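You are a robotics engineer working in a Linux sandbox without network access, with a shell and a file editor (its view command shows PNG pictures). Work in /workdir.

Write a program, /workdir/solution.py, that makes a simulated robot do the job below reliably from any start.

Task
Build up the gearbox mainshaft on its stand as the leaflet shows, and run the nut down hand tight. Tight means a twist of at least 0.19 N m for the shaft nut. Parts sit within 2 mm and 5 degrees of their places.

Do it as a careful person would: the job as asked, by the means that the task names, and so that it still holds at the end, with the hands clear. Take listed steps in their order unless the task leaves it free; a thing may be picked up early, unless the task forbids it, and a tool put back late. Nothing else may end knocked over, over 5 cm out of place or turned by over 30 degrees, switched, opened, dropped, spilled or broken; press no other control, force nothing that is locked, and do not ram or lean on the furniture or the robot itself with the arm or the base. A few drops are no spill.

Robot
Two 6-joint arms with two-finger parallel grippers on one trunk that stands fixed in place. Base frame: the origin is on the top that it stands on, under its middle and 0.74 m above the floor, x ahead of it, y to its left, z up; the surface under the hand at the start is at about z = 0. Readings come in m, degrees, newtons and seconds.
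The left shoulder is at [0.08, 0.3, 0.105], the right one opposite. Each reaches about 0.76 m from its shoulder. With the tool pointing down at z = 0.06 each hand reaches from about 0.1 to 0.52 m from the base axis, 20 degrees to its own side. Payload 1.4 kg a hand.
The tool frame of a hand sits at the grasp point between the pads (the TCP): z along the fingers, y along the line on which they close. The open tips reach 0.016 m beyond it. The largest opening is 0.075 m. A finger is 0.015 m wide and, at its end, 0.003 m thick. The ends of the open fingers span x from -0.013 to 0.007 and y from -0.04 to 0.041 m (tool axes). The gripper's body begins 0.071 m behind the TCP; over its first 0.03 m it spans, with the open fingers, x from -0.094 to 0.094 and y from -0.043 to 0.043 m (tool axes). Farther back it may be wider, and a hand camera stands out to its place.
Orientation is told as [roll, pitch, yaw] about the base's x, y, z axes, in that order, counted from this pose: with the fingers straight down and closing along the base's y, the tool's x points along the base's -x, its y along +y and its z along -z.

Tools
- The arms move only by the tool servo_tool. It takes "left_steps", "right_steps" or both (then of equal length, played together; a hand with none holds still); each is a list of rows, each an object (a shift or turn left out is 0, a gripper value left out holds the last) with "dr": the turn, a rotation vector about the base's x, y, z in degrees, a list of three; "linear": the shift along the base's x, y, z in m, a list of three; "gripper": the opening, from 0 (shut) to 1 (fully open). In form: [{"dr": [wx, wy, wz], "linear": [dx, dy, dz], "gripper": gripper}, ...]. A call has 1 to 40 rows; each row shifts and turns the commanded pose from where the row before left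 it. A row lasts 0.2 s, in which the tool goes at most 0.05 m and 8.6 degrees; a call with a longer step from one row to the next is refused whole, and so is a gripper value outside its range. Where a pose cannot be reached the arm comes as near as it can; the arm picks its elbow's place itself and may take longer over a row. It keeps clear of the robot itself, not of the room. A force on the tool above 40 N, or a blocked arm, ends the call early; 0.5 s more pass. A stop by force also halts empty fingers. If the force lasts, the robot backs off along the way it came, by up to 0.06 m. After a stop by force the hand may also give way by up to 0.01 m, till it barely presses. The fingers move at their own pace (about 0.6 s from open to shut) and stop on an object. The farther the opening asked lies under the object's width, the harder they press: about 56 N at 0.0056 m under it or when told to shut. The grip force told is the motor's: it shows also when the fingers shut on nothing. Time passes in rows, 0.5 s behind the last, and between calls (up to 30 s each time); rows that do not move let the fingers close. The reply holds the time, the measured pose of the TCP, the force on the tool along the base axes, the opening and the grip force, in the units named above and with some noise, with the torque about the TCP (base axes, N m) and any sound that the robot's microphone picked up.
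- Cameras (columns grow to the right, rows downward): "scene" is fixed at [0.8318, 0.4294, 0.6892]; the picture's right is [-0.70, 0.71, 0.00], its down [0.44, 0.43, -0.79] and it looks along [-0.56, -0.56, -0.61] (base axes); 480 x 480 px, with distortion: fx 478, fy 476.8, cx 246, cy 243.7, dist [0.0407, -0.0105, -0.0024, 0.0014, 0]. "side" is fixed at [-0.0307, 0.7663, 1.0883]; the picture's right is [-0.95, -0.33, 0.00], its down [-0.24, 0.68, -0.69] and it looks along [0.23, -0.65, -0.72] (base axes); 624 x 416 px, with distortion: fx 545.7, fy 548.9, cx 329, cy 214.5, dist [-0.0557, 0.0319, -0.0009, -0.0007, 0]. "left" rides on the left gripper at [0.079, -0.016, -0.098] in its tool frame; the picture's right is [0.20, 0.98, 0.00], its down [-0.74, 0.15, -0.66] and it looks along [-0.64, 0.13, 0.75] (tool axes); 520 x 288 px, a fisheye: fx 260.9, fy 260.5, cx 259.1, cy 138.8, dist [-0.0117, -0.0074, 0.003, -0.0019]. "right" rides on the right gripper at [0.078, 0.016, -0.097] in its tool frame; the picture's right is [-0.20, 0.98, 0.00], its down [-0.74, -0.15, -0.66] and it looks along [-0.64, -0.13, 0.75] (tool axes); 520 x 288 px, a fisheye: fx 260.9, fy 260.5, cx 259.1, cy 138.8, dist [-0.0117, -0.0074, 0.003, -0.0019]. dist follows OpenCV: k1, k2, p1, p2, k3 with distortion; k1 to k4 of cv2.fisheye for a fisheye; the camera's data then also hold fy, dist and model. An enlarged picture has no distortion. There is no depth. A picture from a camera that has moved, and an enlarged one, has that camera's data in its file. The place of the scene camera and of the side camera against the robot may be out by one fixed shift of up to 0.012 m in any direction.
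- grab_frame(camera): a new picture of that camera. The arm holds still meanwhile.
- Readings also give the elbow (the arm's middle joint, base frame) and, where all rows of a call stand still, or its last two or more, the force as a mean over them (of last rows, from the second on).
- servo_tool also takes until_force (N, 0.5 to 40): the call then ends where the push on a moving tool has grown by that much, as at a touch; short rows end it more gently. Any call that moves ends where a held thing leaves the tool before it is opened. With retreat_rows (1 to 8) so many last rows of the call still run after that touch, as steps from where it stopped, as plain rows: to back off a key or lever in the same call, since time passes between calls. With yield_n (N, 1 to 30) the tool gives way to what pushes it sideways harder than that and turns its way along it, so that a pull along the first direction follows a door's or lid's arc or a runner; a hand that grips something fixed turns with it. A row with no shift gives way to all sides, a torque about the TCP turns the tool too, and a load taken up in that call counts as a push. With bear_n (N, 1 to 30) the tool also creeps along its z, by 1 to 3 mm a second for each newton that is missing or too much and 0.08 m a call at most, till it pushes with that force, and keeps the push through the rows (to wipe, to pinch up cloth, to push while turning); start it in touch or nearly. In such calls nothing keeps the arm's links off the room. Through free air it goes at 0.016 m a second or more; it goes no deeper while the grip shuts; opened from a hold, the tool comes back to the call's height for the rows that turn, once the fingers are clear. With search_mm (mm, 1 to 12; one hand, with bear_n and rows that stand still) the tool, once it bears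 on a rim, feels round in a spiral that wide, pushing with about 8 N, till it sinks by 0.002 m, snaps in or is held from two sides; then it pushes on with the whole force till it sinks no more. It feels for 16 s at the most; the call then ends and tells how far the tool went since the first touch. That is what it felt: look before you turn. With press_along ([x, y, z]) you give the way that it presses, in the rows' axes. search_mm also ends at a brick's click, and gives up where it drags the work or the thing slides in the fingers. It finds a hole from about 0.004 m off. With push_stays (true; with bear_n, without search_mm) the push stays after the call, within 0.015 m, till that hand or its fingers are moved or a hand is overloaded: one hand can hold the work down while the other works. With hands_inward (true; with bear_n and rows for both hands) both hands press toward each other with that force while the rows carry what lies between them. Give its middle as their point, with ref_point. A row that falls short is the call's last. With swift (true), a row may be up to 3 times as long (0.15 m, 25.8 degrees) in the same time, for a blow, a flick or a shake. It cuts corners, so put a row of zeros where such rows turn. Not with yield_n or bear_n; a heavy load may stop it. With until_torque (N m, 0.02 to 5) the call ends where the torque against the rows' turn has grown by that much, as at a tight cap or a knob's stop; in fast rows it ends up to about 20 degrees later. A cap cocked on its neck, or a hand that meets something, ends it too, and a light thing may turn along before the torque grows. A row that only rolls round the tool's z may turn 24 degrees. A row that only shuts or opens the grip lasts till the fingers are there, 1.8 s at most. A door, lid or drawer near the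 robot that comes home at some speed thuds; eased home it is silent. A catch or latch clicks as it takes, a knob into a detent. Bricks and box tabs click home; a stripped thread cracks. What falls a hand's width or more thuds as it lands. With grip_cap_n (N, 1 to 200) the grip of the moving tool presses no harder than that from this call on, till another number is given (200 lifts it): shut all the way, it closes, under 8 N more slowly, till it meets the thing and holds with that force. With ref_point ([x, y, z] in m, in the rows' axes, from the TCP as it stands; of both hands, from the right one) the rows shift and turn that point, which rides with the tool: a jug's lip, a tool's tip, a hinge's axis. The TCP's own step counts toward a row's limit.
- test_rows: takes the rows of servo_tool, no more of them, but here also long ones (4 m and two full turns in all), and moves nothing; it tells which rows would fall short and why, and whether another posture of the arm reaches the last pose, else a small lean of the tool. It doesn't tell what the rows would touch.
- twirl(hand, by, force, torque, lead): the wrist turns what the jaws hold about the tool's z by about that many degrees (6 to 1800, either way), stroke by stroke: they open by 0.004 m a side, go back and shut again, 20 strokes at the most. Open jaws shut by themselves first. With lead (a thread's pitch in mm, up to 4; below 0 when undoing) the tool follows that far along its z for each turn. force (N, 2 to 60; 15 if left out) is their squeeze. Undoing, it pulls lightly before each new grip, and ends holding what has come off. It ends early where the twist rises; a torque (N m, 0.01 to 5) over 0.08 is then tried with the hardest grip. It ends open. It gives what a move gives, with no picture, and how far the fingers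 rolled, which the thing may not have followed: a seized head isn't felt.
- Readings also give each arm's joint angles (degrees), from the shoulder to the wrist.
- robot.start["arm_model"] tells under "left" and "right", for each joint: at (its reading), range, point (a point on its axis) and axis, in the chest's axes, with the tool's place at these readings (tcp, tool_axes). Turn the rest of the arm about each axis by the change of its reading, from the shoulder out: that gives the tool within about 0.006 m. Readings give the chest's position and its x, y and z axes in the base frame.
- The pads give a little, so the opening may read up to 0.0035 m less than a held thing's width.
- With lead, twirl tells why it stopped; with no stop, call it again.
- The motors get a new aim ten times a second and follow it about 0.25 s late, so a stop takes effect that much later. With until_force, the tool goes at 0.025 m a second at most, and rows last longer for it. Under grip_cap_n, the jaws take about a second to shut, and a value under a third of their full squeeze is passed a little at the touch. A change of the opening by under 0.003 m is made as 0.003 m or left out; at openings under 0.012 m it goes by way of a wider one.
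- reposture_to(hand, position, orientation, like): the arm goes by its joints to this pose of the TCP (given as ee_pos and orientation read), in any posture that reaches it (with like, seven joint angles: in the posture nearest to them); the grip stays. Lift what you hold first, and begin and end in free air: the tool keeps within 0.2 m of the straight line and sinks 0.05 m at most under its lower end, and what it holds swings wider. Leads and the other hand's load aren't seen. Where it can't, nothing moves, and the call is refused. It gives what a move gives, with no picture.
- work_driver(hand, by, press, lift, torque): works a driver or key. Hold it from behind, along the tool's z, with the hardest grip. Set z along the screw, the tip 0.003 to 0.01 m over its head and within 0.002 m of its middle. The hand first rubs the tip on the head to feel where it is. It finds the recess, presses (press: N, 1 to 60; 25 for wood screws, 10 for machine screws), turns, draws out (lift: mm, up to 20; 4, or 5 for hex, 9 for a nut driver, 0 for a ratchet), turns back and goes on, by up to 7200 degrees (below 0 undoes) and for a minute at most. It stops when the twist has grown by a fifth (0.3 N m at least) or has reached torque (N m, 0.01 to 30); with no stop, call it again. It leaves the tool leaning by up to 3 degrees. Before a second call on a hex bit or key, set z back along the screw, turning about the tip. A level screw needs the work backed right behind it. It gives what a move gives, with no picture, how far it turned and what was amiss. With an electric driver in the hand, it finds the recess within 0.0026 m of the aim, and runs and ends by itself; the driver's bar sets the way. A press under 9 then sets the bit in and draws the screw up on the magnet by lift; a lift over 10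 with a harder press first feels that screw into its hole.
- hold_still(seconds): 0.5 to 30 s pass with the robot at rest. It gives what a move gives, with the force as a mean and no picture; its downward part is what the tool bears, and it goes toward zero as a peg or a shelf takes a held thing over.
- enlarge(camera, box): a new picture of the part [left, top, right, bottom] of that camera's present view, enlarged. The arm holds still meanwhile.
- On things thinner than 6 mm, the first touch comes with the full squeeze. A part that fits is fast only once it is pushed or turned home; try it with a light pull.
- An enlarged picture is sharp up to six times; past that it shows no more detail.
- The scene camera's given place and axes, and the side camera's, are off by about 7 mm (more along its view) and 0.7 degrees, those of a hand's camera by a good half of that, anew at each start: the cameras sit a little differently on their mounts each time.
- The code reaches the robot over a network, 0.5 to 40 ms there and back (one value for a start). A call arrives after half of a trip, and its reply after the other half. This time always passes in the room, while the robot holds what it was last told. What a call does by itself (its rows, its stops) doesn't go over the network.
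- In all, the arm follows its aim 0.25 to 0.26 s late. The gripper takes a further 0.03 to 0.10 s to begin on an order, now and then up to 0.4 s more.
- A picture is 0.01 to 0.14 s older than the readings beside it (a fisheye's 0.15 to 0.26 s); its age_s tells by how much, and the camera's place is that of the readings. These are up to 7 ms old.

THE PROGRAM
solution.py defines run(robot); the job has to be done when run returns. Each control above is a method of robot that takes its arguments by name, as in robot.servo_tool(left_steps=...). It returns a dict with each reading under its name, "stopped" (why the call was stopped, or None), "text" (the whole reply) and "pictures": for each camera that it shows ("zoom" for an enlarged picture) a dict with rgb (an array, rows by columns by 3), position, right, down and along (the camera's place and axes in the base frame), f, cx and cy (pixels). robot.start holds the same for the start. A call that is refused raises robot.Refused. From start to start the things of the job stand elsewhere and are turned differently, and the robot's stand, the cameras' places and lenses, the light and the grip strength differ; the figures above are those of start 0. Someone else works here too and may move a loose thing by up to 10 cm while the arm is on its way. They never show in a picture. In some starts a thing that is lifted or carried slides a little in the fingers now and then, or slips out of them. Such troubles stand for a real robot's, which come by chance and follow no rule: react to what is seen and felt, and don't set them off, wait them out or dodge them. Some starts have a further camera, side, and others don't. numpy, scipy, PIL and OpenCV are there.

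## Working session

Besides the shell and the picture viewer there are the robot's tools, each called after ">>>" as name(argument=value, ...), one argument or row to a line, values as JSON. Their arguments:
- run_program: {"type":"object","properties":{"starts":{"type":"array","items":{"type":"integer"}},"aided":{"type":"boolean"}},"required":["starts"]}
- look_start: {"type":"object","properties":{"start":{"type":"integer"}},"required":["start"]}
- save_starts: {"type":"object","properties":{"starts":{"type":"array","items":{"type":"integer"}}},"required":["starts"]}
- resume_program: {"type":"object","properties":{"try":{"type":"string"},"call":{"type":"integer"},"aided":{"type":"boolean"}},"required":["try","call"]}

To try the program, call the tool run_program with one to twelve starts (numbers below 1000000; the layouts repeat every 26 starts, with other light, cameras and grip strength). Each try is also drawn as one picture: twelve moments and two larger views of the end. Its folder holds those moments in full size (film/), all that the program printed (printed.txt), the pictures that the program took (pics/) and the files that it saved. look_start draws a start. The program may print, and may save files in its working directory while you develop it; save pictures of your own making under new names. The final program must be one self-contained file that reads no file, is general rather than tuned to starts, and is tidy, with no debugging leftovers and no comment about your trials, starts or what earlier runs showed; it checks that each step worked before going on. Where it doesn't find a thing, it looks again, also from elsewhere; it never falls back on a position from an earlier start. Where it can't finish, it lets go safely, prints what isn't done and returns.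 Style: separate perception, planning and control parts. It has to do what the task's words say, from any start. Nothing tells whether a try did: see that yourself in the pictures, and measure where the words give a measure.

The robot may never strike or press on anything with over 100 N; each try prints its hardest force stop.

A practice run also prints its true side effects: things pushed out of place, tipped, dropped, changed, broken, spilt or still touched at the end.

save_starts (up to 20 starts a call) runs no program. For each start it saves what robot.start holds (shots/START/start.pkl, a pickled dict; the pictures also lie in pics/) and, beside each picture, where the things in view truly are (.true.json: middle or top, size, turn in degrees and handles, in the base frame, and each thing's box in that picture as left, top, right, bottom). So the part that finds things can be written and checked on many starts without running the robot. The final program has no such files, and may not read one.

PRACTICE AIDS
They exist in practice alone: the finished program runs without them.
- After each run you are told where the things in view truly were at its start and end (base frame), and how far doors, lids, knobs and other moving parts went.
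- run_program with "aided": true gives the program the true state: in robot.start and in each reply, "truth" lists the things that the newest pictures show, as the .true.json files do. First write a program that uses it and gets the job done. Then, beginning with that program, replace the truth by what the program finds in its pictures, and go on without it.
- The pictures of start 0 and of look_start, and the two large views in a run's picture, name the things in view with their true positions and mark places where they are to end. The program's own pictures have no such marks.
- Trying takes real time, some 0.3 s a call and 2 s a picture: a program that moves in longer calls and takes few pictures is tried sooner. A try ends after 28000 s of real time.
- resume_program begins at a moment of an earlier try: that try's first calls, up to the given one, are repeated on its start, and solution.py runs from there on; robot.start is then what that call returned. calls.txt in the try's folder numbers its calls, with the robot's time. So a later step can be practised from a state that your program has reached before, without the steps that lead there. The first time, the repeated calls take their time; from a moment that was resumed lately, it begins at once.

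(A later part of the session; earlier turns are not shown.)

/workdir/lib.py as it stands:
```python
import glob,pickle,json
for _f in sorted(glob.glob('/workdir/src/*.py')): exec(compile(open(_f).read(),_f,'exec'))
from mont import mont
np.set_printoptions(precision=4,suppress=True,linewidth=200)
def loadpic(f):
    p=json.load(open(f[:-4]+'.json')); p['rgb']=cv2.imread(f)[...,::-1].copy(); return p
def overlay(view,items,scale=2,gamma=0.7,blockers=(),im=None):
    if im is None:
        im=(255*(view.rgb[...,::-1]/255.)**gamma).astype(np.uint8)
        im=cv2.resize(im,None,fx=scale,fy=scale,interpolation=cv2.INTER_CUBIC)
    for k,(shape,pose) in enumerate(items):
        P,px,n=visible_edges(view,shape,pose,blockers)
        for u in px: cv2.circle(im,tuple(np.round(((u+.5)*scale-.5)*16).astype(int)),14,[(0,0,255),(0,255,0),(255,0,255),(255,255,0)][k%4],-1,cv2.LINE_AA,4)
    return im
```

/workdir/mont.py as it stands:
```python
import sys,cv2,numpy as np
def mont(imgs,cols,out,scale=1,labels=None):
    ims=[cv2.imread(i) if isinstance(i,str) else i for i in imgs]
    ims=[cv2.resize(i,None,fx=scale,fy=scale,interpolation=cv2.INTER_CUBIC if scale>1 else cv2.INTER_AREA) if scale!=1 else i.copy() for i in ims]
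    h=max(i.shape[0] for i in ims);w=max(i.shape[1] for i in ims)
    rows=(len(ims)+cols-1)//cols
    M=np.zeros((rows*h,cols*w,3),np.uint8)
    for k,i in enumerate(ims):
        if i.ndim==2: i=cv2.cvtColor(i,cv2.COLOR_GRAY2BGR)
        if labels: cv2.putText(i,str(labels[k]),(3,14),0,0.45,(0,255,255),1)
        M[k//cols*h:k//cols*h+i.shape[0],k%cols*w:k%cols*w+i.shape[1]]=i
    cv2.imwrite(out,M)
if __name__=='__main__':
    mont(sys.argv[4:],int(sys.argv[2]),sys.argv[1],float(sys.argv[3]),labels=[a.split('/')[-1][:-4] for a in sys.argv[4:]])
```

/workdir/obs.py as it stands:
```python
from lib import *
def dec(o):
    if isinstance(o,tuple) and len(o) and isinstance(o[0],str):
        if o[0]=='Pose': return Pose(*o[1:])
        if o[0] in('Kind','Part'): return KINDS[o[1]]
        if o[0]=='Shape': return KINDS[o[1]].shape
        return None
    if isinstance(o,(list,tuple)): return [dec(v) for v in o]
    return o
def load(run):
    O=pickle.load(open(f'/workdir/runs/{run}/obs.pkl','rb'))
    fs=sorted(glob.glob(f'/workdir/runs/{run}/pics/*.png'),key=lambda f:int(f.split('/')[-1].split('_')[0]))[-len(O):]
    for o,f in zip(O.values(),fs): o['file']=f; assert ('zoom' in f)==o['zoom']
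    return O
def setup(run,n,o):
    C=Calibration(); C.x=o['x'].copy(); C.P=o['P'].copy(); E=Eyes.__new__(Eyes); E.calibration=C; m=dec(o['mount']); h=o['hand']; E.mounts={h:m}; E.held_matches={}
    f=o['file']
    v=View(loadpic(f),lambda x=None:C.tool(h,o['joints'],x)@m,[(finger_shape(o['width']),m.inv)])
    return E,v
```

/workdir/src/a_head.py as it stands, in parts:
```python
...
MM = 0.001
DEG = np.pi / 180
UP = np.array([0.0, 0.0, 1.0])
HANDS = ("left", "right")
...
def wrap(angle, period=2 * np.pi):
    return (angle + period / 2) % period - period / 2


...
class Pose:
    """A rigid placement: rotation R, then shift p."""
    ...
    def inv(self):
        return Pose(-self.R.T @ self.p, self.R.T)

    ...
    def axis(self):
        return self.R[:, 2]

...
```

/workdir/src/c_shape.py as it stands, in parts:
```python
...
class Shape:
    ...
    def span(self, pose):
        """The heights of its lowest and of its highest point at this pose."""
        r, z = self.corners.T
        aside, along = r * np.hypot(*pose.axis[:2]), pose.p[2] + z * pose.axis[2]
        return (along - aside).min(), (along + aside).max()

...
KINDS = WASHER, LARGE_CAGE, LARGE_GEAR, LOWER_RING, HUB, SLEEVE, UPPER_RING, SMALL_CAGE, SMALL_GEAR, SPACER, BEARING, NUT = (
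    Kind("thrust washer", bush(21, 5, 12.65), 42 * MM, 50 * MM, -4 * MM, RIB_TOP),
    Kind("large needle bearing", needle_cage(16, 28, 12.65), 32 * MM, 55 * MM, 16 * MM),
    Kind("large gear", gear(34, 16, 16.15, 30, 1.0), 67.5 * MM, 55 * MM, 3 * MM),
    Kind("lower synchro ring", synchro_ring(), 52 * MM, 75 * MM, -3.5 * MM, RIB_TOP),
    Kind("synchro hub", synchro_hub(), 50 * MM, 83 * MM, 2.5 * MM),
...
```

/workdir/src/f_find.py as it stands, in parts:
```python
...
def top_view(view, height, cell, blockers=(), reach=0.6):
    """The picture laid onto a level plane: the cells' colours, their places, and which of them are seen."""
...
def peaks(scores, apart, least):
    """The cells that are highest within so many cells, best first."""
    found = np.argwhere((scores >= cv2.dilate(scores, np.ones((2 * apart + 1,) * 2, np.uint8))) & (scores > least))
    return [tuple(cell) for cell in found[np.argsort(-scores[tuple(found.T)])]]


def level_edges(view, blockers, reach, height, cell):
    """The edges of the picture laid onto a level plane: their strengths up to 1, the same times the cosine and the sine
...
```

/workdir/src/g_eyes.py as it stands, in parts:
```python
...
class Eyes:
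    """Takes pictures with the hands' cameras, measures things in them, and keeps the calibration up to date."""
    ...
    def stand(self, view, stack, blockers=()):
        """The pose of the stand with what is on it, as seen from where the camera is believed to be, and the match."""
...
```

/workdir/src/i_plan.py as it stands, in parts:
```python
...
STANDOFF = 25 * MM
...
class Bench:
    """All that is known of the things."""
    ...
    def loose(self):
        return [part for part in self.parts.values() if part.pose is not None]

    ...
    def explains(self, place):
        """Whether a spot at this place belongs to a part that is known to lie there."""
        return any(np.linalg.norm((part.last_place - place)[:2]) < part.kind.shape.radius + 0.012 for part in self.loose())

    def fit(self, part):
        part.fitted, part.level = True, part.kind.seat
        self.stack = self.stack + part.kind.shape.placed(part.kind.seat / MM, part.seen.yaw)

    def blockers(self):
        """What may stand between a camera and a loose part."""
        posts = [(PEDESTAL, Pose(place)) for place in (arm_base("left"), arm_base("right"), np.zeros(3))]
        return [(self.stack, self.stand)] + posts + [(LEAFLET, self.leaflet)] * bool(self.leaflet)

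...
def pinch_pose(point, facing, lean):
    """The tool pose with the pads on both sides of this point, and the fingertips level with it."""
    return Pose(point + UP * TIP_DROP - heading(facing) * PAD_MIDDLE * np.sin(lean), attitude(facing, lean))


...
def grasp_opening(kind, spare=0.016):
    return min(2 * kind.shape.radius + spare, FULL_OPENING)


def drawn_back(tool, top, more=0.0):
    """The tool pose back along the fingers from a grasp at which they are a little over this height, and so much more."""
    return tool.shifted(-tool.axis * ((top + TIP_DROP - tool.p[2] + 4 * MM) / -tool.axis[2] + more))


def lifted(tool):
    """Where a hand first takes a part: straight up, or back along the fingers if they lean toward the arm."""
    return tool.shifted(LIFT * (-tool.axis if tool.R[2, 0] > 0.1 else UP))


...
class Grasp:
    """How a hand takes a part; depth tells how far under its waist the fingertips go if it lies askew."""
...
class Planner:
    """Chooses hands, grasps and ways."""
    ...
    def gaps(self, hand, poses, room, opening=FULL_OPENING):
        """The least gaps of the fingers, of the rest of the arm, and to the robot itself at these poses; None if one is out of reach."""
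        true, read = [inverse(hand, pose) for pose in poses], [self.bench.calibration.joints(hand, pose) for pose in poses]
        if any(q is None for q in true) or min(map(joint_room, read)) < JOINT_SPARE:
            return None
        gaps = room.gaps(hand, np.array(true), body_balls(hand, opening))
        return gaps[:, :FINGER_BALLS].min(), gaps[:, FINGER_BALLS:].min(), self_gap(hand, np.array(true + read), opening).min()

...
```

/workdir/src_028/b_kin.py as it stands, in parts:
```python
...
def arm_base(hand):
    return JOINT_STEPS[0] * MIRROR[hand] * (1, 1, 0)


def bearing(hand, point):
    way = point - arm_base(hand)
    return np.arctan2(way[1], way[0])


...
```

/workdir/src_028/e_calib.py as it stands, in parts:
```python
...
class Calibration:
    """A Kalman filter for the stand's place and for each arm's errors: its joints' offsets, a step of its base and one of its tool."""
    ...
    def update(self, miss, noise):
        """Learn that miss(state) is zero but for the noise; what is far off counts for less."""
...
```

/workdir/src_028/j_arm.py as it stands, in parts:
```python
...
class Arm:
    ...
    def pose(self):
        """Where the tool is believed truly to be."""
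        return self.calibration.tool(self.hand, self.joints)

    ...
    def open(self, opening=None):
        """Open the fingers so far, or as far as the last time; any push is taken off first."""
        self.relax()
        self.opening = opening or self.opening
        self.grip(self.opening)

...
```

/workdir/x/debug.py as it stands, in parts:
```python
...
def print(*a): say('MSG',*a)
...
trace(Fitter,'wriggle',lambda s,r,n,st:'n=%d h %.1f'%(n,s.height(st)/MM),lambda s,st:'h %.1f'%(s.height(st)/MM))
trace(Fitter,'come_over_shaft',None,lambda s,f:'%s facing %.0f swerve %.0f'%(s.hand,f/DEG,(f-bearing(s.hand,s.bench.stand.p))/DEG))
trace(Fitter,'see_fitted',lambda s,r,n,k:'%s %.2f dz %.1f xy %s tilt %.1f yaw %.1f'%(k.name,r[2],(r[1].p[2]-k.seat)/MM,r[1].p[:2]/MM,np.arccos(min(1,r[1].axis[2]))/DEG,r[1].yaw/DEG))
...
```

```bash
cd /workdir && cat > cpw.py <<'E'
from lib import *
class FA:
    def __init__(s,hand): s.hand=hand; s.width=.075
def _dec(o,B):
    if isinstance(o,tuple) and len(o) and isinstance(o[0],str): return Pose(*o[1:]) if o[0]=='Pose' else KINDS[o[1]] if o[0]=='Kind' else Grasp(**o[1]) if o[0]=='Grasp' else B.parts[KINDS[o[1]]]
    if isinstance(o,dict): return {_dec(k,B):_dec(v,B) for k,v in o.items()}
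    if isinstance(o,list): return [_dec(v,B) for v in o]
    return o
def cpworld(run,n):
    st=pickle.loads(pickle.load(open(f'/workdir/runs/{run}/cp.pkl','rb'))[n])
    C=Calibration(); B=Bench(C); arms={h:FA(h) for h in HANDS}; PL=Planner(B,arms); E=Eyes.__new__(Eyes); E.calibration=C
    class X: pass
    F=X()
    for o,d in zip([F,C,E,B,PL,*arms.values(),*B.parts.values()],st['objs']): vars(o).update(_dec(d,B))
    for p in B.parts.values():
        if p.fitted: B.fit(p)
    for h,a in arms.items(): a.pose=C.tool(h,a.joints)
    return B,PL,F
E
cat > t52.py <<'E'
from cpw import *
for run,n,kind in (('030_start135',889,SMALL_CAGE),('030_start139',835,SMALL_CAGE),('030_start148',205,LARGE_CAGE)):
    B,PL,F=cpworld(run,n); part=B.parts[kind]; pose=part.pose; place=part.last_place
    up=np.arctan2(pose.axis[1],pose.axis[0])
    print(run,'place',place,'axis',up/DEG,'bearing',{h:(round(bearing(h,place)/DEG),round(np.linalg.norm(place-arm_base(h)),3)) for h in HANDS},'stand',B.stand.p,'leaf',B.leaflet.p,B.leaflet.yaw/DEG,'leaflet local',B.leaflet.inv(place))
    print(' near',[(p.kind.name,round(np.linalg.norm(p.last_place-place),3)) for p in B.loose() if p is not part and np.linalg.norm(p.last_place-place)<.15])
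    for h in HANDS:
        room=PL.room(h,without=part)
        for off in (0,180,90,-90):
            row=[]
            for lean in range(-40,41,10):
                g=Grasp(h,up+off*DEG,lean*DEG,0,grasp_opening(kind,.009),.004)
                tool=pinch_pose(pose(UP*kind.shape.waist)-UP*.004,g.facing,g.lean); top=kind.shape.span(pose)[1]
                r=PL.gaps(h,[tool,drawn_back(tool,top),drawn_back(tool,top,STANDOFF),lifted(tool)],room,g.opening)
                row.append('%d:%s'%(lean,'-' if r is None else '/'.join('%.0f'%(x/MM) for x in r)))
            print('  ',h,off,'swerve %.0f'%(wrap(up+off*DEG-bearing(h,place))/DEG),' '.join(row))
E
python3 t52.py
```

```text
030_start135 place [ 0.1109 -0.3471  0.    ] axis -125.68231471042438 bearing {'left': (-85, np.float64(0.649)), 'right': (-43, np.float64(0.069))} stand [ 0.2993 -0.2023  0.    ] leaf [ 0.608 -0.196  0.   ] -92.99999999999999 leaflet local [ 0.1769 -0.4885  0.    ]
 near []
   left 0 swerve -40 -40:- -30:- -20:- -10:- 0:- 10:- 20:- 30:- 40:-
   left 180 swerve 140 -40:- -30:- -20:- -10:- 0:- 10:- 20:- 30:- 40:-
   left 90 swerve 50 -40:- -30:- -20:- -10:- 0:- 10:- 20:- 30:- 40:-
   left -90 swerve -130 -40:- -30:- -20:- -10:- 0:- 10:- 20:- 30:- 40:-
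   right 0 swerve -83 -40:16/25/-46 -30:22/43/-47 -20:22/60/-45 -10:23/75/-38 0:22/77/-41 10:- 20:- 30:- 40:-
   right 180 swerve 97 -40:16/-22/-26 -30:22/-4/-28 -20:22/22/-37 -10:23/59/-41 0:22/73/-43 10:- 20:- 30:- 40:-
   right 90 swerve 7 -40:- -30:22/43/-23 -20:22/60/-35 -10:23/68/-45 0:22/73/-47 10:22/83/-49 20:22/41/-52 30:- 40:-
   right -90 swerve -173 -40:- -30:- -20:- -10:- 0:- 10:- 20:- 30:- 40:-
030_start139 place [ 0.4504 -0.0169  0.    ] axis 22.725169312962848 bearing {'left': (-39, np.float64(0.503)), 'right': (36, np.float64(0.482))} stand [ 0.3012 -0.1033  0.    ] leaf [ 0.6   -0.204  0.   ] -104.0 leaflet local [-0.1453 -0.1904  0.    ]
 near []
   left 0 swerve 62 -40:- -30:- -20:- -10:- 0:- 10:- 20:22/-3/170 30:22/-25/181 40:23/-41/189
   left 180 swerve -118 -40:-8/-34/186 -30:3/-15/188 -20:18/13/181 -10:22/34/170 0:- 10:- 20:- 30:- 40:-
   left 90 swerve 152 -40:- -30:- -20:- -10:- 0:- 10:- 20:- 30:- 40:-
   left -90 swerve -28 -40:- -30:- -20:- -10:- 0:- 10:- 20:22/76/154 30:22/55/202 40:23/32/222
   right 0 swerve -13 -40:- -30:- -20:- -10:- 0:- 10:- 20:22/10/165 30:22/-7/203 40:23/-13/208
   right 180 swerve 167 -40:- -30:- -20:- -10:- 0:- 10:- 20:- 30:- 40:-
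   right 90 swerve 77 -40:- -30:- -20:- -10:- 0:- 10:- 20:- 30:- 40:-
   right -90 swerve -103 -40:- -30:14/-2/161 -20:- -10:- 0:- 10:- 20:- 30:- 40:-
030_start148 place [ 0.4858 -0.0802  0.    ] axis -154.91317577256743 bearing {'left': (-42, np.float64(0.571)), 'right': (27, np.float64(0.479))} stand [ 0.3018 -0.1519  0.    ] leaf [ 0.62  -0.068  0.   ] -81.0 leaflet local [-0.0089 -0.1345  0.    ]
 near [('synchro hub', np.float64(0.133))]
   left 0 swerve -113 -40:- -30:- -20:- -10:- 0:- 10:- 20:- 30:- 40:-
   left 180 swerve 67 -40:- -30:- -20:- -10:- 0:- 10:- 20:- 30:- 40:-
   left 90 swerve -23 -40:- -30:- -20:- -10:- 0:- 10:- 20:- 30:19/51/159 40:19/35/219
   left -90 swerve 157 -40:- -30:- -20:- -10:- 0:- 10:- 20:- 30:- 40:-
   right 0 swerve 178 -40:- -30:- -20:- -10:- 0:- 10:- 20:- 30:- 40:-
   right 180 swerve -2 -40:- -30:- -20:- -10:- 0:- 10:5/23/100 20:21/23/163 30:25/2/193 40:26/-16/198
   right 90 swerve -92 -40:- -30:- -20:- -10:- 0:- 10:- 20:- 30:- 40:-
   right -90 swerve 88 -40:- -30:- -20:- -10:- 0:- 10:- 20:- 30:- 40:-
```

View /workdir/runs/030_start139/film.png

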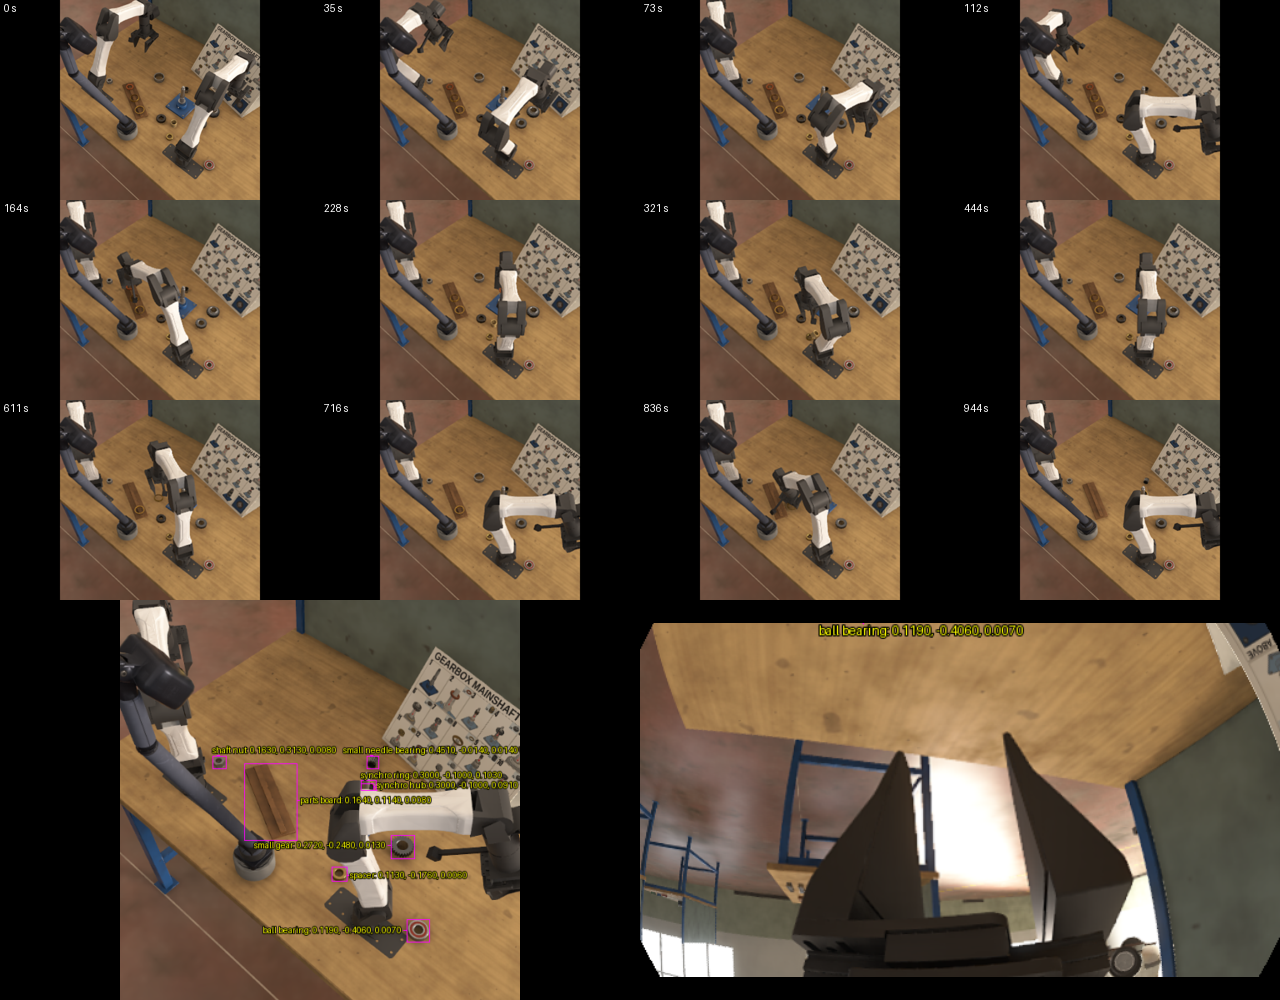

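```bash
cd /workdir && grep -n "" runs/030_start137/trace.txt | awk -F: '$1>60' | grep -v "settle\|grip\|relax" | cut -c1-200 | tail -75
```

```text
61:  219s #181 stand 0.78 n=213 surprise [-1.3 -0.4 -0.1] mm [-0.  -0.1  0. ] deg
62:  219s #181 sight [  1.3   0.8 108.2] tilt [0.5 0.2] turn 0.0
64:  227s #189 lower to 68.7 short -0.7 off [-1.  -0.7] F[ 0.6 -0.6  0.7] T[-0.05, 0.08, 0.04] w40.8
66:  230s #193 stand 0.58 n=348 surprise [-2.3 -0.9 -1.9] mm [-0.4  0.2  0. ] deg
67:  230s #193 see_fitted thrust washer 0.71 dz 0.1 xy [ 0.  -0.1] tilt 0.3 yaw 0.0
68:  230s #193 >mount =========== large needle bearing
69:  230s #193 fetching [ 390.2 -250.4    0. ] right facing=8.5 lean=30.0 cost=0.0 opening=47.1 
71:  235s #199 note small needle bearing[ 382.5 -438.7    0. ] tilt 0 0.52
72:  235s #199 fetching [ 390.2 -250.4    0. ] right facing=8.5 lean=30.0 cost=0.0 opening=47.1 
74:  243s #205 loose_part large needle bearing 0.59 [ 391.  -246.9    0.4] off [0.9 3.5 0.4] tilt 0.2
75:  247s #208 loose_part large needle bearing 0.57 [ 391.8 -246.    -0.1] off [ 0.8  0.9 -0.1] tilt 0.2
79:  255s #217 held 0.52 [13.8  0.1 29. ] lean 29.9 roll 0.3 yaw 5.0 change [ 1.2  0.1 -1.4] 0.2 deg w30.8
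80:  258s #218 SOUND ['heard: thud']
81:  258s #218 DROP large needle bearing [ 304.  -103.4  226.8]
82:  258s #218 MSG injected drop; trying again
83:  258s #218 >recover large needle bearing
85:  262s #222 stand 0.68 n=52 surprise [-0.3 -1.6 -1.6] mm [ 0.1 -0.   0. ] deg
86:  262s #222 see_fitted large needle bearing 0.16 dz 74.0 xy [-0.3  0.5] tilt 1.4 yaw 0.7
87:  264s #224 visit right True [ 279.7 -184.5  152.7]
88:  264s #225 stand 0.69 n=491 surprise [-2.9 -0.3 -0.9] mm [-0.   0.3  1. ] deg
89:  264s #225 see_fitted large needle bearing 0.18 dz 2.1 xy [-0.4  0.2] tilt 1.2 yaw 0.2
90:  268s #227 visit right True [ 222.8 -137.5  152.7]
91:  268s #228 stand 0.65 n=451 surprise [ 1.  -1.9 -0.2] mm [-0.  -0.1 -1.1] deg
92:  268s #228 see_fitted large needle bearing 0.15 dz 0.9 xy [-0.5  1.8] tilt 2.5 yaw -1.2
93:  271s #230 visit right True [ 150.  -144.1  110. ]
94:  285s #236 visit right True [ 213.2 -171.4  110. ]
95:  310s #245 visit left True [112.1   4.6 150. ]
96:  325s #252 visit left True [ 91.3 122.7 110. ]
97:  338s #258 visit left True [160.  126.8 110. ]
98:  358s #265 visit left True [213.2 171.4 110. ]
99:  370s #271 visit left True [197.9 184.3 110. ]
100:  370s #274 note large needle bearing[348.4  43.1  36.1] tilt 0 0.38 spacer[ 102.9 -178.     0. ] tilt 0 0.61
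101:  370s #274 fetching [348.4  43.1  36.1] left facing=-45.2 lean=20.0 cost=0.2 opening=47.1 depth=7.0 (array([0.3, 0. , 0. ]), np.float64(-0.7277587060183097))
103:  380s #279 askew_part large needle bearing 0.16 [349.5  39.   63. ] off [ 1.1 -4.1 12.9] axis [ -1.1   2.5 100. ] low 48.6
104:  380s #279 MSG the large needle bearing is not where it was; trying again
105:  380s #279 >recover large needle bearing
107:  383s #282 visit left True [289.8 107.2 150. ]
108:  397s #289 visit left True [210.   40.2 150. ]
109:  408s #295 visit left True [150.  144.1 110. ]
110:  420s #301 visit left True [197.9 184.3 110. ]
111:  420s #305 note large needle bearing[347.9  44.5  35.3] tilt 1 0.39 ball bearing[ 254.5 -339.8    0. ] tilt 0 0.64
112:  420s #305 fetching [347.9  44.5  35.3] left facing=-28.2 lean=35.0 cost=0.3 opening=47.1 depth=7.0 (array([0.3, 0. , 0. ]), np.float64(-0.5515837769719267))
114:  433s #310 askew_part large needle bearing 0.29 [354.6  22.7  44.4] off [  6.7 -21.6  -5. ] axis [  2.7  -1.2 100. ] low 29.9
115:  435s #313 askew_part large needle bearing 0.23 [357.3  14.7  39.2] off [ 2.6 -8.1 -5.1] axis [ 3.5 -2.4 99.9] low 24.6
119:  449s #329 MSG the fingers did not close on the large needle bearing; trying again
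120:  449s #329 >recover large needle bearing
122:  452s #332 withdraw n=2
123:  452s #332 fetching [356.8  15.   25.3] left facing=-34.4 lean=5.0 cost=0.7 opening=47.1 depth=7.0 (array([0.4, 0. , 0. ]), np.float64(-0.4158674550209364))
125:  456s #337 askew_part large needle bearing 0.08 [357.7  14.7  41. ] off [0.4 0.1 1.7] axis [ 0.1 -6.3 99.8] low 26.0
126:  456s #337 MSG the large needle bearing is not where it was; trying again
127:  456s #337 >recover large needle bearing
129:  459s #340 visit left True [289.8 107.2 150. ]
130:  469s #346 visit left True [210.   40.2 150. ]
131:  481s #352 visit left True [160.  126.8 110. ]
132:  495s #358 visit left True [160.  126.8 110. ]
133:  505s #364 visit left True [213.2 171.4 110. ]
134:  515s #370 visit left True [341.9 197.4 150. ]
135:  525s #376 visit left True [225.   14.2 200. ]
136:  536s #382 visit left True [112.1   4.6 150. ]
137:  550s #389 visit left True [117.3 -25.  200. ]
138:  563s #396 visit left True [213.2 171.4 110. ]
139:  575s #402 visit left True [197.9 184.3 110. ]
140:  575s #406 note large needle bearing[348.9  41.1  35.2] tilt 1 0.36
141:  575s #406 fetching [348.9  41.1  35.2] left facing=-65.6 lean=35.0 cost=0.4 opening=47.1 depth=7.0 (array([0.3, 0. , 0. ]), np.float64(-1.0801363751730957))
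143:  587s #411 askew_part large needle bearing 0.25 [371.   41.1  43.1] off [22.   0.3 -6.1] axis [ 4.2 -2.2 99.9] low 28.4
144:  590s #414 askew_part large needle bearing 0.28 [380.5  38.8  38.3] off [ 9.5 -2.3 -4.7] axis [  1.4  -1.4 100. ] low 24.0
148:  599s #423 MSG the fingers did not close on the large needle bearing; trying again
149:  599s #423 >recover large needle bearing
151:  601s #426 withdraw n=2
152:  601s #426 fetching [380.3  39.   24.3] left facing=-3.7 lean=20.0 cost=0.6 opening=47.1 depth=7.0 (array([0.3, 0.2, 0. ]), np.float64(-0.21866894587393923))
154:  605s #431 askew_part large needle bearing 0.06 [384.9  31.2  45.2] off [ 4.4 -7.6  6.8] axis [-0.  -3.9 99.9] low 30.6
155:  605s #431 MSG the large needle bearing is not where it was; trying again
156:  605s #431 >recover large needle bearing
158:  606s #432 MSG Stopped: the large needle bearing could not be fitted. Not fitted: large needle bearing, large gear, lower synchro ring, synchro hub, selector sleeve, upper synchro ring, small nee
```

```bash
cd /workdir && cat mont.py; cat > t53.py <<'E'
from obs import *
run='030_start137'; O=load(run)
ns=[n for n in O if 229<n<280]
print([(n,O[n]['zoom']) for n in ns])
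ims=[]
for n in ns:
    im=cv2.imread(O[n]['file'])[::-1,::-1]; h=200; im=cv2.resize(im,(int(im.shape[1]*h/im.shape[0]),h)); im=(255*(im/255.)**.7).astype(np.uint8).copy(); cv2.putText(im,str(n),(3,20),0,.6,(0,255,255),2); ims.append(im)
rows=[];cur=[]
for im in ims:
    if sum(i.shape[1] for i in cur)+im.shape[1]>1600: rows.append(cur);cur=[]
    cur.append(im)
rows.append(cur)
cv2.imwrite('v/a.png',np.vstack([np.pad(np.hstack(r),((0,0),(0,1600-sum(i.shape[1] for i in r)),(0,0))) for r in rows]))
E
python3 t53.py
```

```text
import sys,cv2,numpy as np
def mont(imgs,cols,out,scale=1,labels=None):
    ims=[cv2.imread(i) if isinstance(i,str) else i for i in imgs]
    ims=[cv2.resize(i,None,fx=scale,fy=scale,interpolation=cv2.INTER_CUBIC if scale>1 else cv2.INTER_AREA) if scale!=1 else i.copy() for i in ims]
    h=max(i.shape[0] for i in ims);w=max(i.shape[1] for i in ims)
    rows=(len(ims)+cols-1)//cols
    M=np.zeros((rows*h,cols*w,3),np.uint8)
    for k,i in enumerate(ims):
        if i.ndim==2: i=cv2.cvtColor(i,cv2.COLOR_GRAY2BGR)
        if labels: cv2.putText(i,str(labels[k]),(3,14),0,0.45,(0,255,255),1)
        M[k//cols*h:k//cols*h+i.shape[0],k%cols*w:k%cols*w+i.shape[1]]=i
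    cv2.imwrite(out,M)
if __name__=='__main__':
    mont(sys.argv[4:],int(sys.argv[2]),sys.argv[1],float(sys.argv[3]),labels=[a.split('/')[-1][:-4] for a in sys.argv[4:]])
[(231, False), (232, True), (233, True), (234, True), (237, False), (238, True), (239, True), (240, True), (241, True), (246, False), (247, True), (248, True), (249, True), (250, True), (253, False), (254, True), (255, True), (256, True), (259, False), (260, True), (261, True), (262, True), (263, True), (266, False), (267, True), (268, True), (269, True), (272, False), (273, True), (274, True), (278, False), (279, True)]
```

View /workdir/v/a.png

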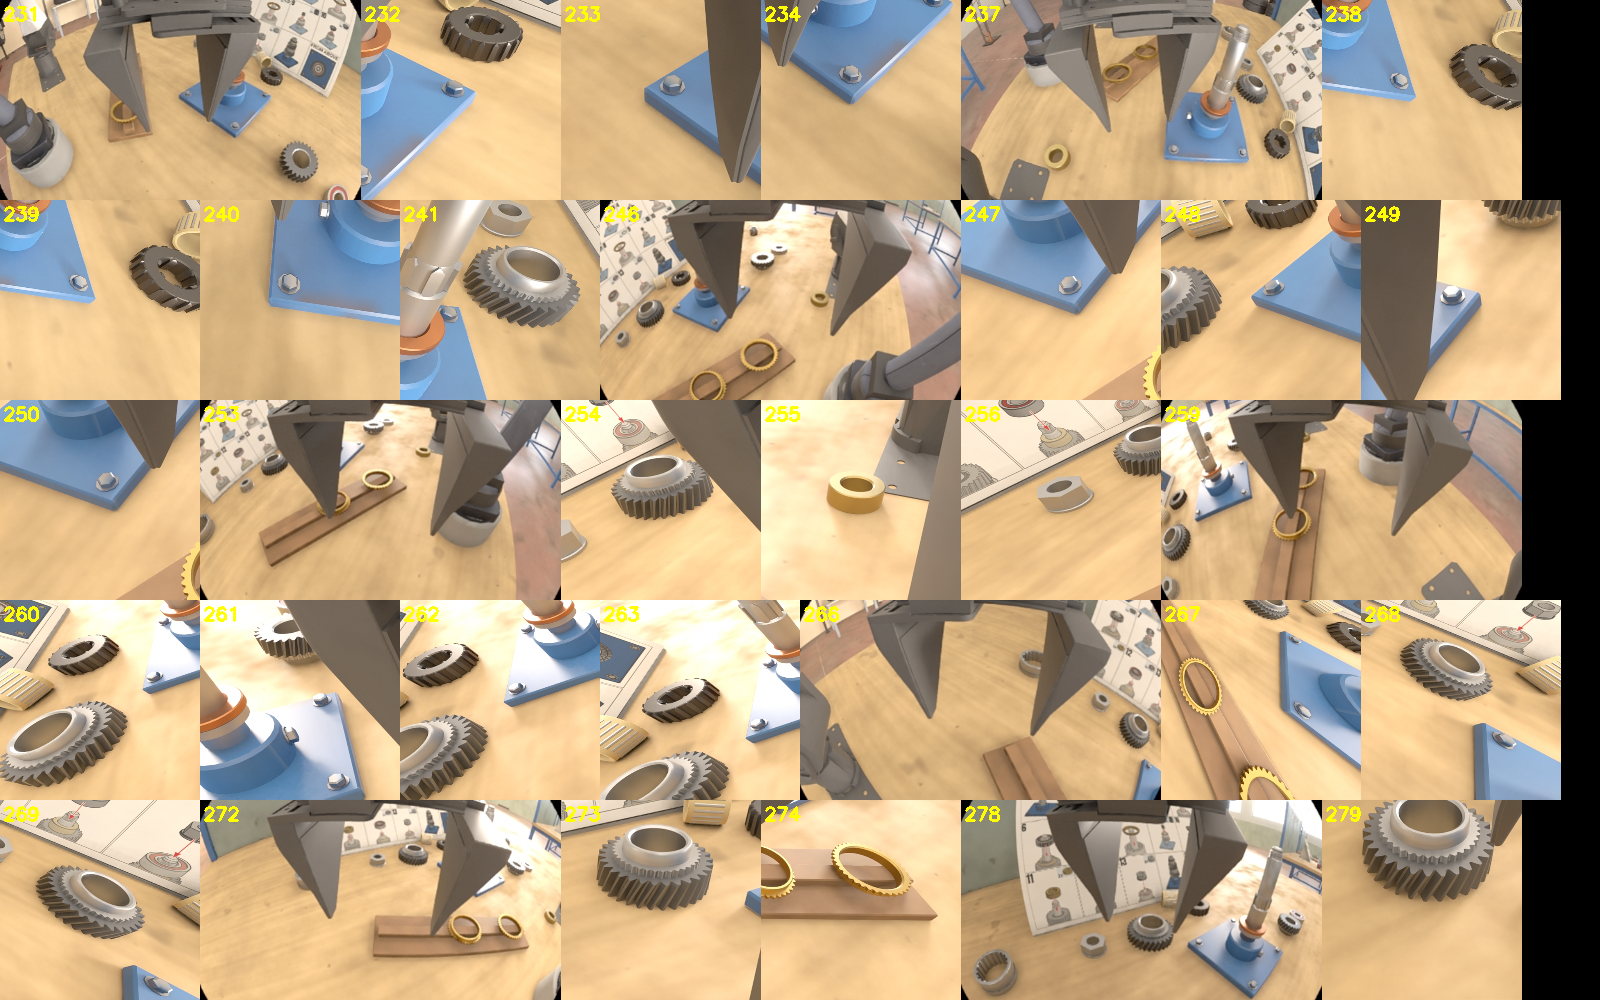

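```bash
cd /workdir && cat > t54.py <<'E'
from obs import *
from cpw import cpworld
import cpw
run='030_start137'; O=load(run)
st=pickle.loads(pickle.load(open(f'/workdir/runs/{run}/cp.pkl','rb'))[218])
B,PL,F=cpworld(run,218)
print(B.stand.p,B.stand.yaw/DEG,B.leaflet.p,B.leaflet.inv((.46,-.091,0)),[(p.kind.name,np.round(p.last_place[:2],3)) for p in B.loose()])
ims=[]
for n in [n for n in O if 229<n<280 and not O[n]['zoom']]:
    E,v=setup(run,n,O[n]); bl=[(s,Pose(p.p,p.R)) for s,p in B.blockers()]
    known=[(part.kind.shape,Pose(part.pose.p,part.pose.R)) for part in B.loose()]
    *fields,places=level_edges(v,bl+known,.42,.016,1.5*MM)
    s,c,si=(cv2.GaussianBlur(f,(0,0),.65*16/1.5) for f in fields); sc=s-np.hypot(c,si)
    k=np.unravel_index(np.linalg.norm(places-(.46,-.091,.016),axis=-1).argmin(),sc.shape)
    print(n,'dist %.2f'%np.linalg.norm(v.camera().p-(.46,-.091,0)),'at cage %.2f'%sc[k],' '.join('(%.0f,%.0f)%.2f%s'%(*places[q][:2]/MM,sc[q],'x'*B.explains(places[q])) for q in peaks(sc,14,.3)))
    col,_,seen=top_view(v,.016,1.5*MM,bl+known,.42)
    im=(col[...,::-1]*np.where(seen,1,.4)[...,None]).astype(np.uint8).copy()
    for q in peaks(sc,14,.3): cv2.circle(im,q[::-1],8,(0,0,255),1)
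    ims.append(im[::-1,::-1])
mont(ims,4,'v/a.png')
E
python3 t54.py
```

```text
[ 0.3015 -0.1004  0.    ] 0.020382686006408895 [ 0.58 -0.06  0.  ] [ 0.0331 -0.1194  0.    ] [('large gear', array([ 0.411, -0.005])), ('lower synchro ring', array([0.191, 0.05 ])), ('synchro hub', array([ 0.422, -0.138])), ('selector sleeve', array([0.423, 0.219])), ('upper synchro ring', array([ 0.153, -0.034])), ('small needle bearing', array([ 0.382, -0.439])), ('small gear', array([ 0.259, -0.257])), ('spacer', array([ 0.102, -0.19 ])), ('ball bearing', array([ 0.25 , -0.349])), ('shaft nut', array([0.424, 0.077]))]
231 dist 0.44 at cage 0.04 (242,-153)0.79 (338,-153)0.65 (240,-54)0.63 (389,-142)0.62x (456,-256)0.44 (237,-208)0.38 (120,-49)0.36
237 dist 0.36 at cage 0.58 (101,-195)0.80x (377,-39)0.73 (347,-153)0.69 (249,-156)0.69 (480,-58)0.63 (467,-88)0.61 (53,-216)0.47 (486,-175)0.38 (161,9)0.36 (162,-82)0.31
246 dist 0.48 at cage 0.00 (110,-171)0.75x (242,-42)0.73 (242,-217)0.73 (164,9)0.65 (339,-40)0.63 (395,74)0.58 (366,8)0.55 (186,41)0.44x (144,-27)0.41x (240,-144)0.41 (111,-30)0.35 (387,-48)0.34
253 dist 0.53 at cage 0.00 (159,2)0.73x (239,161)0.65 (390,87)0.64 (369,18)0.61 (101,-150)0.59 (381,206)0.39
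259 dist 0.44 at cage 0.24 (243,-30)0.84 (378,26)0.69 (342,-31)0.62 (395,-96)0.62 (204,81)0.61x (444,-60)0.59 (398,78)0.43x (48,212)0.42 (257,-129)0.41 (95,212)0.38 (119,-22)0.35
266 dist 0.43 at cage 0.10 (348,-37)0.61 (378,20)0.60x (246,159)0.59 (453,-55)0.55 (399,84)0.49x (404,-49)0.31 (86,240)0.30
272 dist 0.50 at cage 0.00 (104,-150)0.78 (156,5)0.77 (372,21)0.68 (240,164)0.66 (396,87)0.48 (114,-22)0.37 (191,39)0.36x (198,81)0.33x
278 dist 0.35 at cage 0.47 (251,-40)0.77 (252,-142)0.66 (450,-66)0.64 (255,-214)0.63 (348,-42)0.62 (431,222)0.55x (309,-42)0.54 (381,21)0.49x (479,146)0.43 (351,-148)0.41 (399,80)0.41x (519,219)0.38 (374,-199)0.34
```

View /workdir/v/a.png

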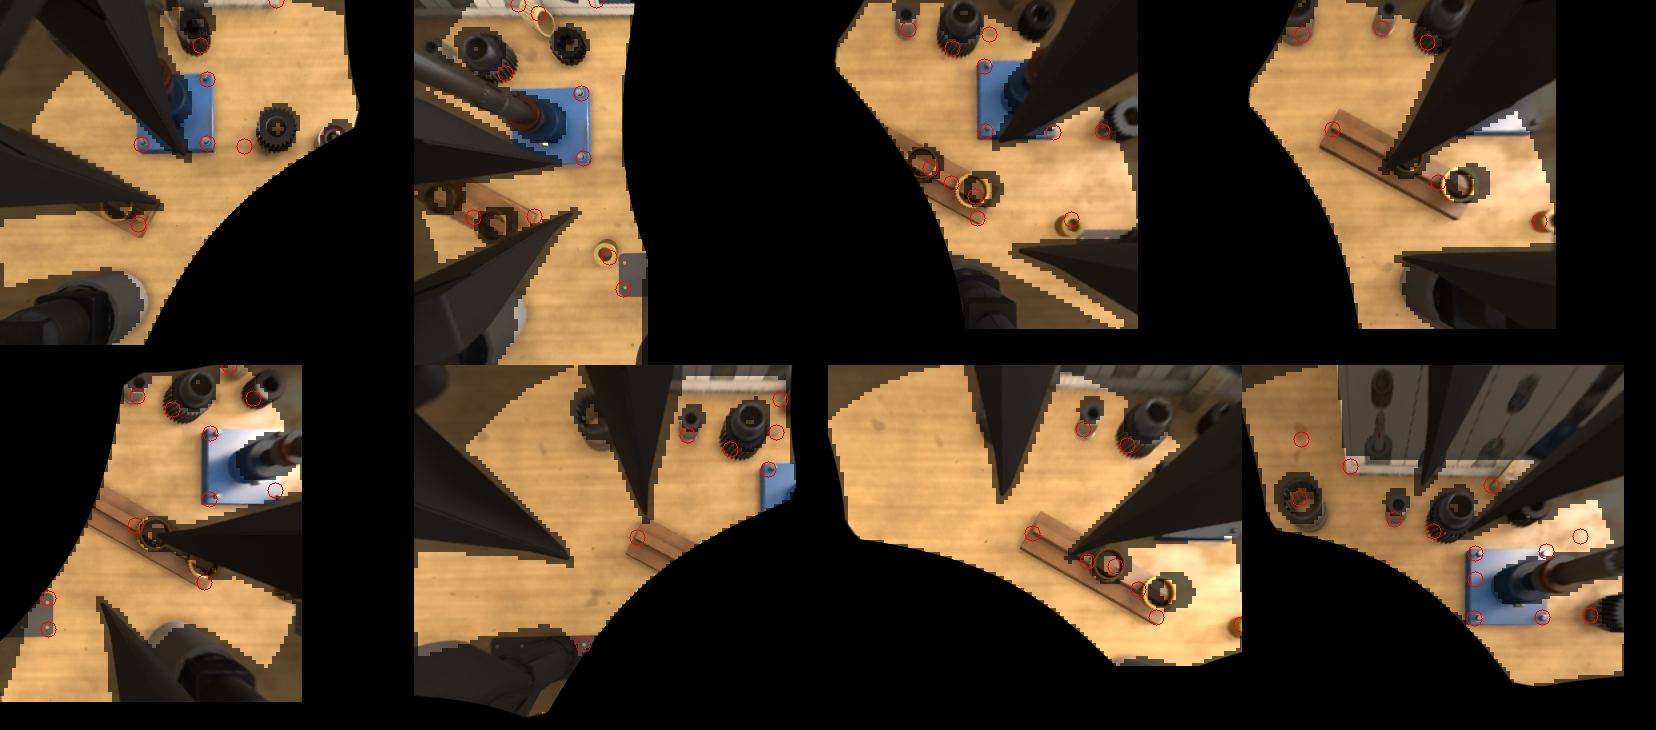

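```bash
cd /workdir && grep -h "askew_part" runs/030*/trace.txt | awk '{for(i=1;i<=NF;i++) if($i ~ /^0\.[0-9][0-9]$/){m=$i;break}; print m, $NF, $4,$5}' | sort -n | awk '{printf "%s/%s/%s ", $1,$2,substr($3,1,1) substr($4,1,1)}'; echo; grep -h "note.*tilt [1-9]" runs/030*/trace.txt | cut -c1-150 | head -50; grep -h ">put_down" runs/030*/trace.txt | grep -o "lean.*" | sort | uniq -c | sort -k3 -n | awk '{printf "%s>%s ",$3,$5}'
```

```text
0.06/30.6/ln 0.08/26.0/ln 0.16/48.6/ln 0.23/24.6/ln 0.25/28.4/ln 0.28/24.0/ln 0.29/29.9/ln 0.36/-0.0/sn 0.38/-0.7/sn 0.39/0.1/ln 0.40/-0.0/sn 0.40/0.0/sn 0.42/-0.7/sn 0.43/-0.1/sn 0.44/-0.3/ln 0.44/1.4/ls 0.45/-0.0/ls 0.47/-0.5/ln 0.48/-0.0/tw 0.49/-0.0/ls 0.49/1.4/ls 0.50/-0.3/ln 0.50/0.0/ls 0.50/0.1/ln 0.50/1.0/ls 0.50/1.4/ln 0.51/-0.2/us 0.51/1.7/tw 0.53/1.2/ls 0.53/1.3/ln 0.54/-0.4/ln 0.55/-1.5/lg 0.55/-1.6/lg 0.56/0.1/us 0.56/0.2/ls 0.56/2.3/tw 0.58/-0.0/tw 0.58/0.3/tw 0.59/-0.2/us 0.59/0.2/ls 0.59/0.8/tw 0.61/-0.1/us 0.63/-0.0/us 0.63/0.7/ls 0.66/-0.2/us 0.68/1.1/tw 0.68/1.6/tw 
  152s #117 note thrust washer[289.9  58.8   4.4] tilt 12 0.69
  149s #115 note thrust washer[222.2 131.5   3.4] tilt 14 0.59
  396s #349 note large gear[448.8 216.6  17. ] tilt 33 0.58
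  397s #380 note lower synchro ring[271.4  75.4   5.4] tilt 10 0.57
  376s #270 note large needle bearing[ 172.5 -537.7   15.6] tilt 89 0.41
  578s #473 note lower synchro ring[152.  -11.9   6.5] tilt 15 0.58
 1029s #889 note small needle bearing[ 118.5 -336.5   12.5] tilt 89 0.48
  420s #305 note large needle bearing[347.9  44.5  35.3] tilt 1 0.39 ball bearing[ 254.5 -339.8    0. ] tilt 0 0.64
  575s #406 note large needle bearing[348.9  41.1  35.2] tilt 1 0.36
  280s #233 note large needle bearing[167.    6.8  15.6] tilt 90 0.51
  359s #280 note large needle bearing[ 127.9 -189.2    9.2] tilt 33 0.51
  923s #835 note small needle bearing[438.4 -22.   12.3] tilt 90 0.49
  431s #381 note lower synchro ring[276.8  19.6   6.8] tilt 13 0.44
  735s #669 note upper synchro ring[189.4 -53.9   4.3] tilt 11 0.58
  894s #817 note small needle bearing[ 332.8 -312.4    9.6] tilt 86 0.38
  237s #205 note large needle bearing[498.5 -74.3  15.2] tilt 90 0.54
  163s #127 note thrust washer[292.5 148.3   4.7] tilt 13 0.69
  528s #463 note lower synchro ring[281.  -11.2   4.7] tilt 10 0.55
  792s #734 note upper synchro ring[290.4 -10.3   4.8] tilt 12 0.55
  987s #893 note small needle bearing[218.4  59.8  15.2] tilt 89 0.38
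  143s #117 note thrust washer[271.  122.4   5.9] tilt 21 0.61
  272s #238 note large needle bearing[ 307.4 -327.5   -0.2] tilt 1 0.41
  454s #431 note lower synchro ring[273.4   4.6   5.1] tilt 11 0.48
  892s #818 note small needle bearing[ 480.2 -236.3   -0.8] tilt 1 0.55
-56>-35 -50>-35 -25>-25 -13>-13 -10>-10 -0>-0 1>1 4>4 9>9 15>15 20>20 23>23 31>31 32>32 33>33 34>34 35>35 36>36 
```

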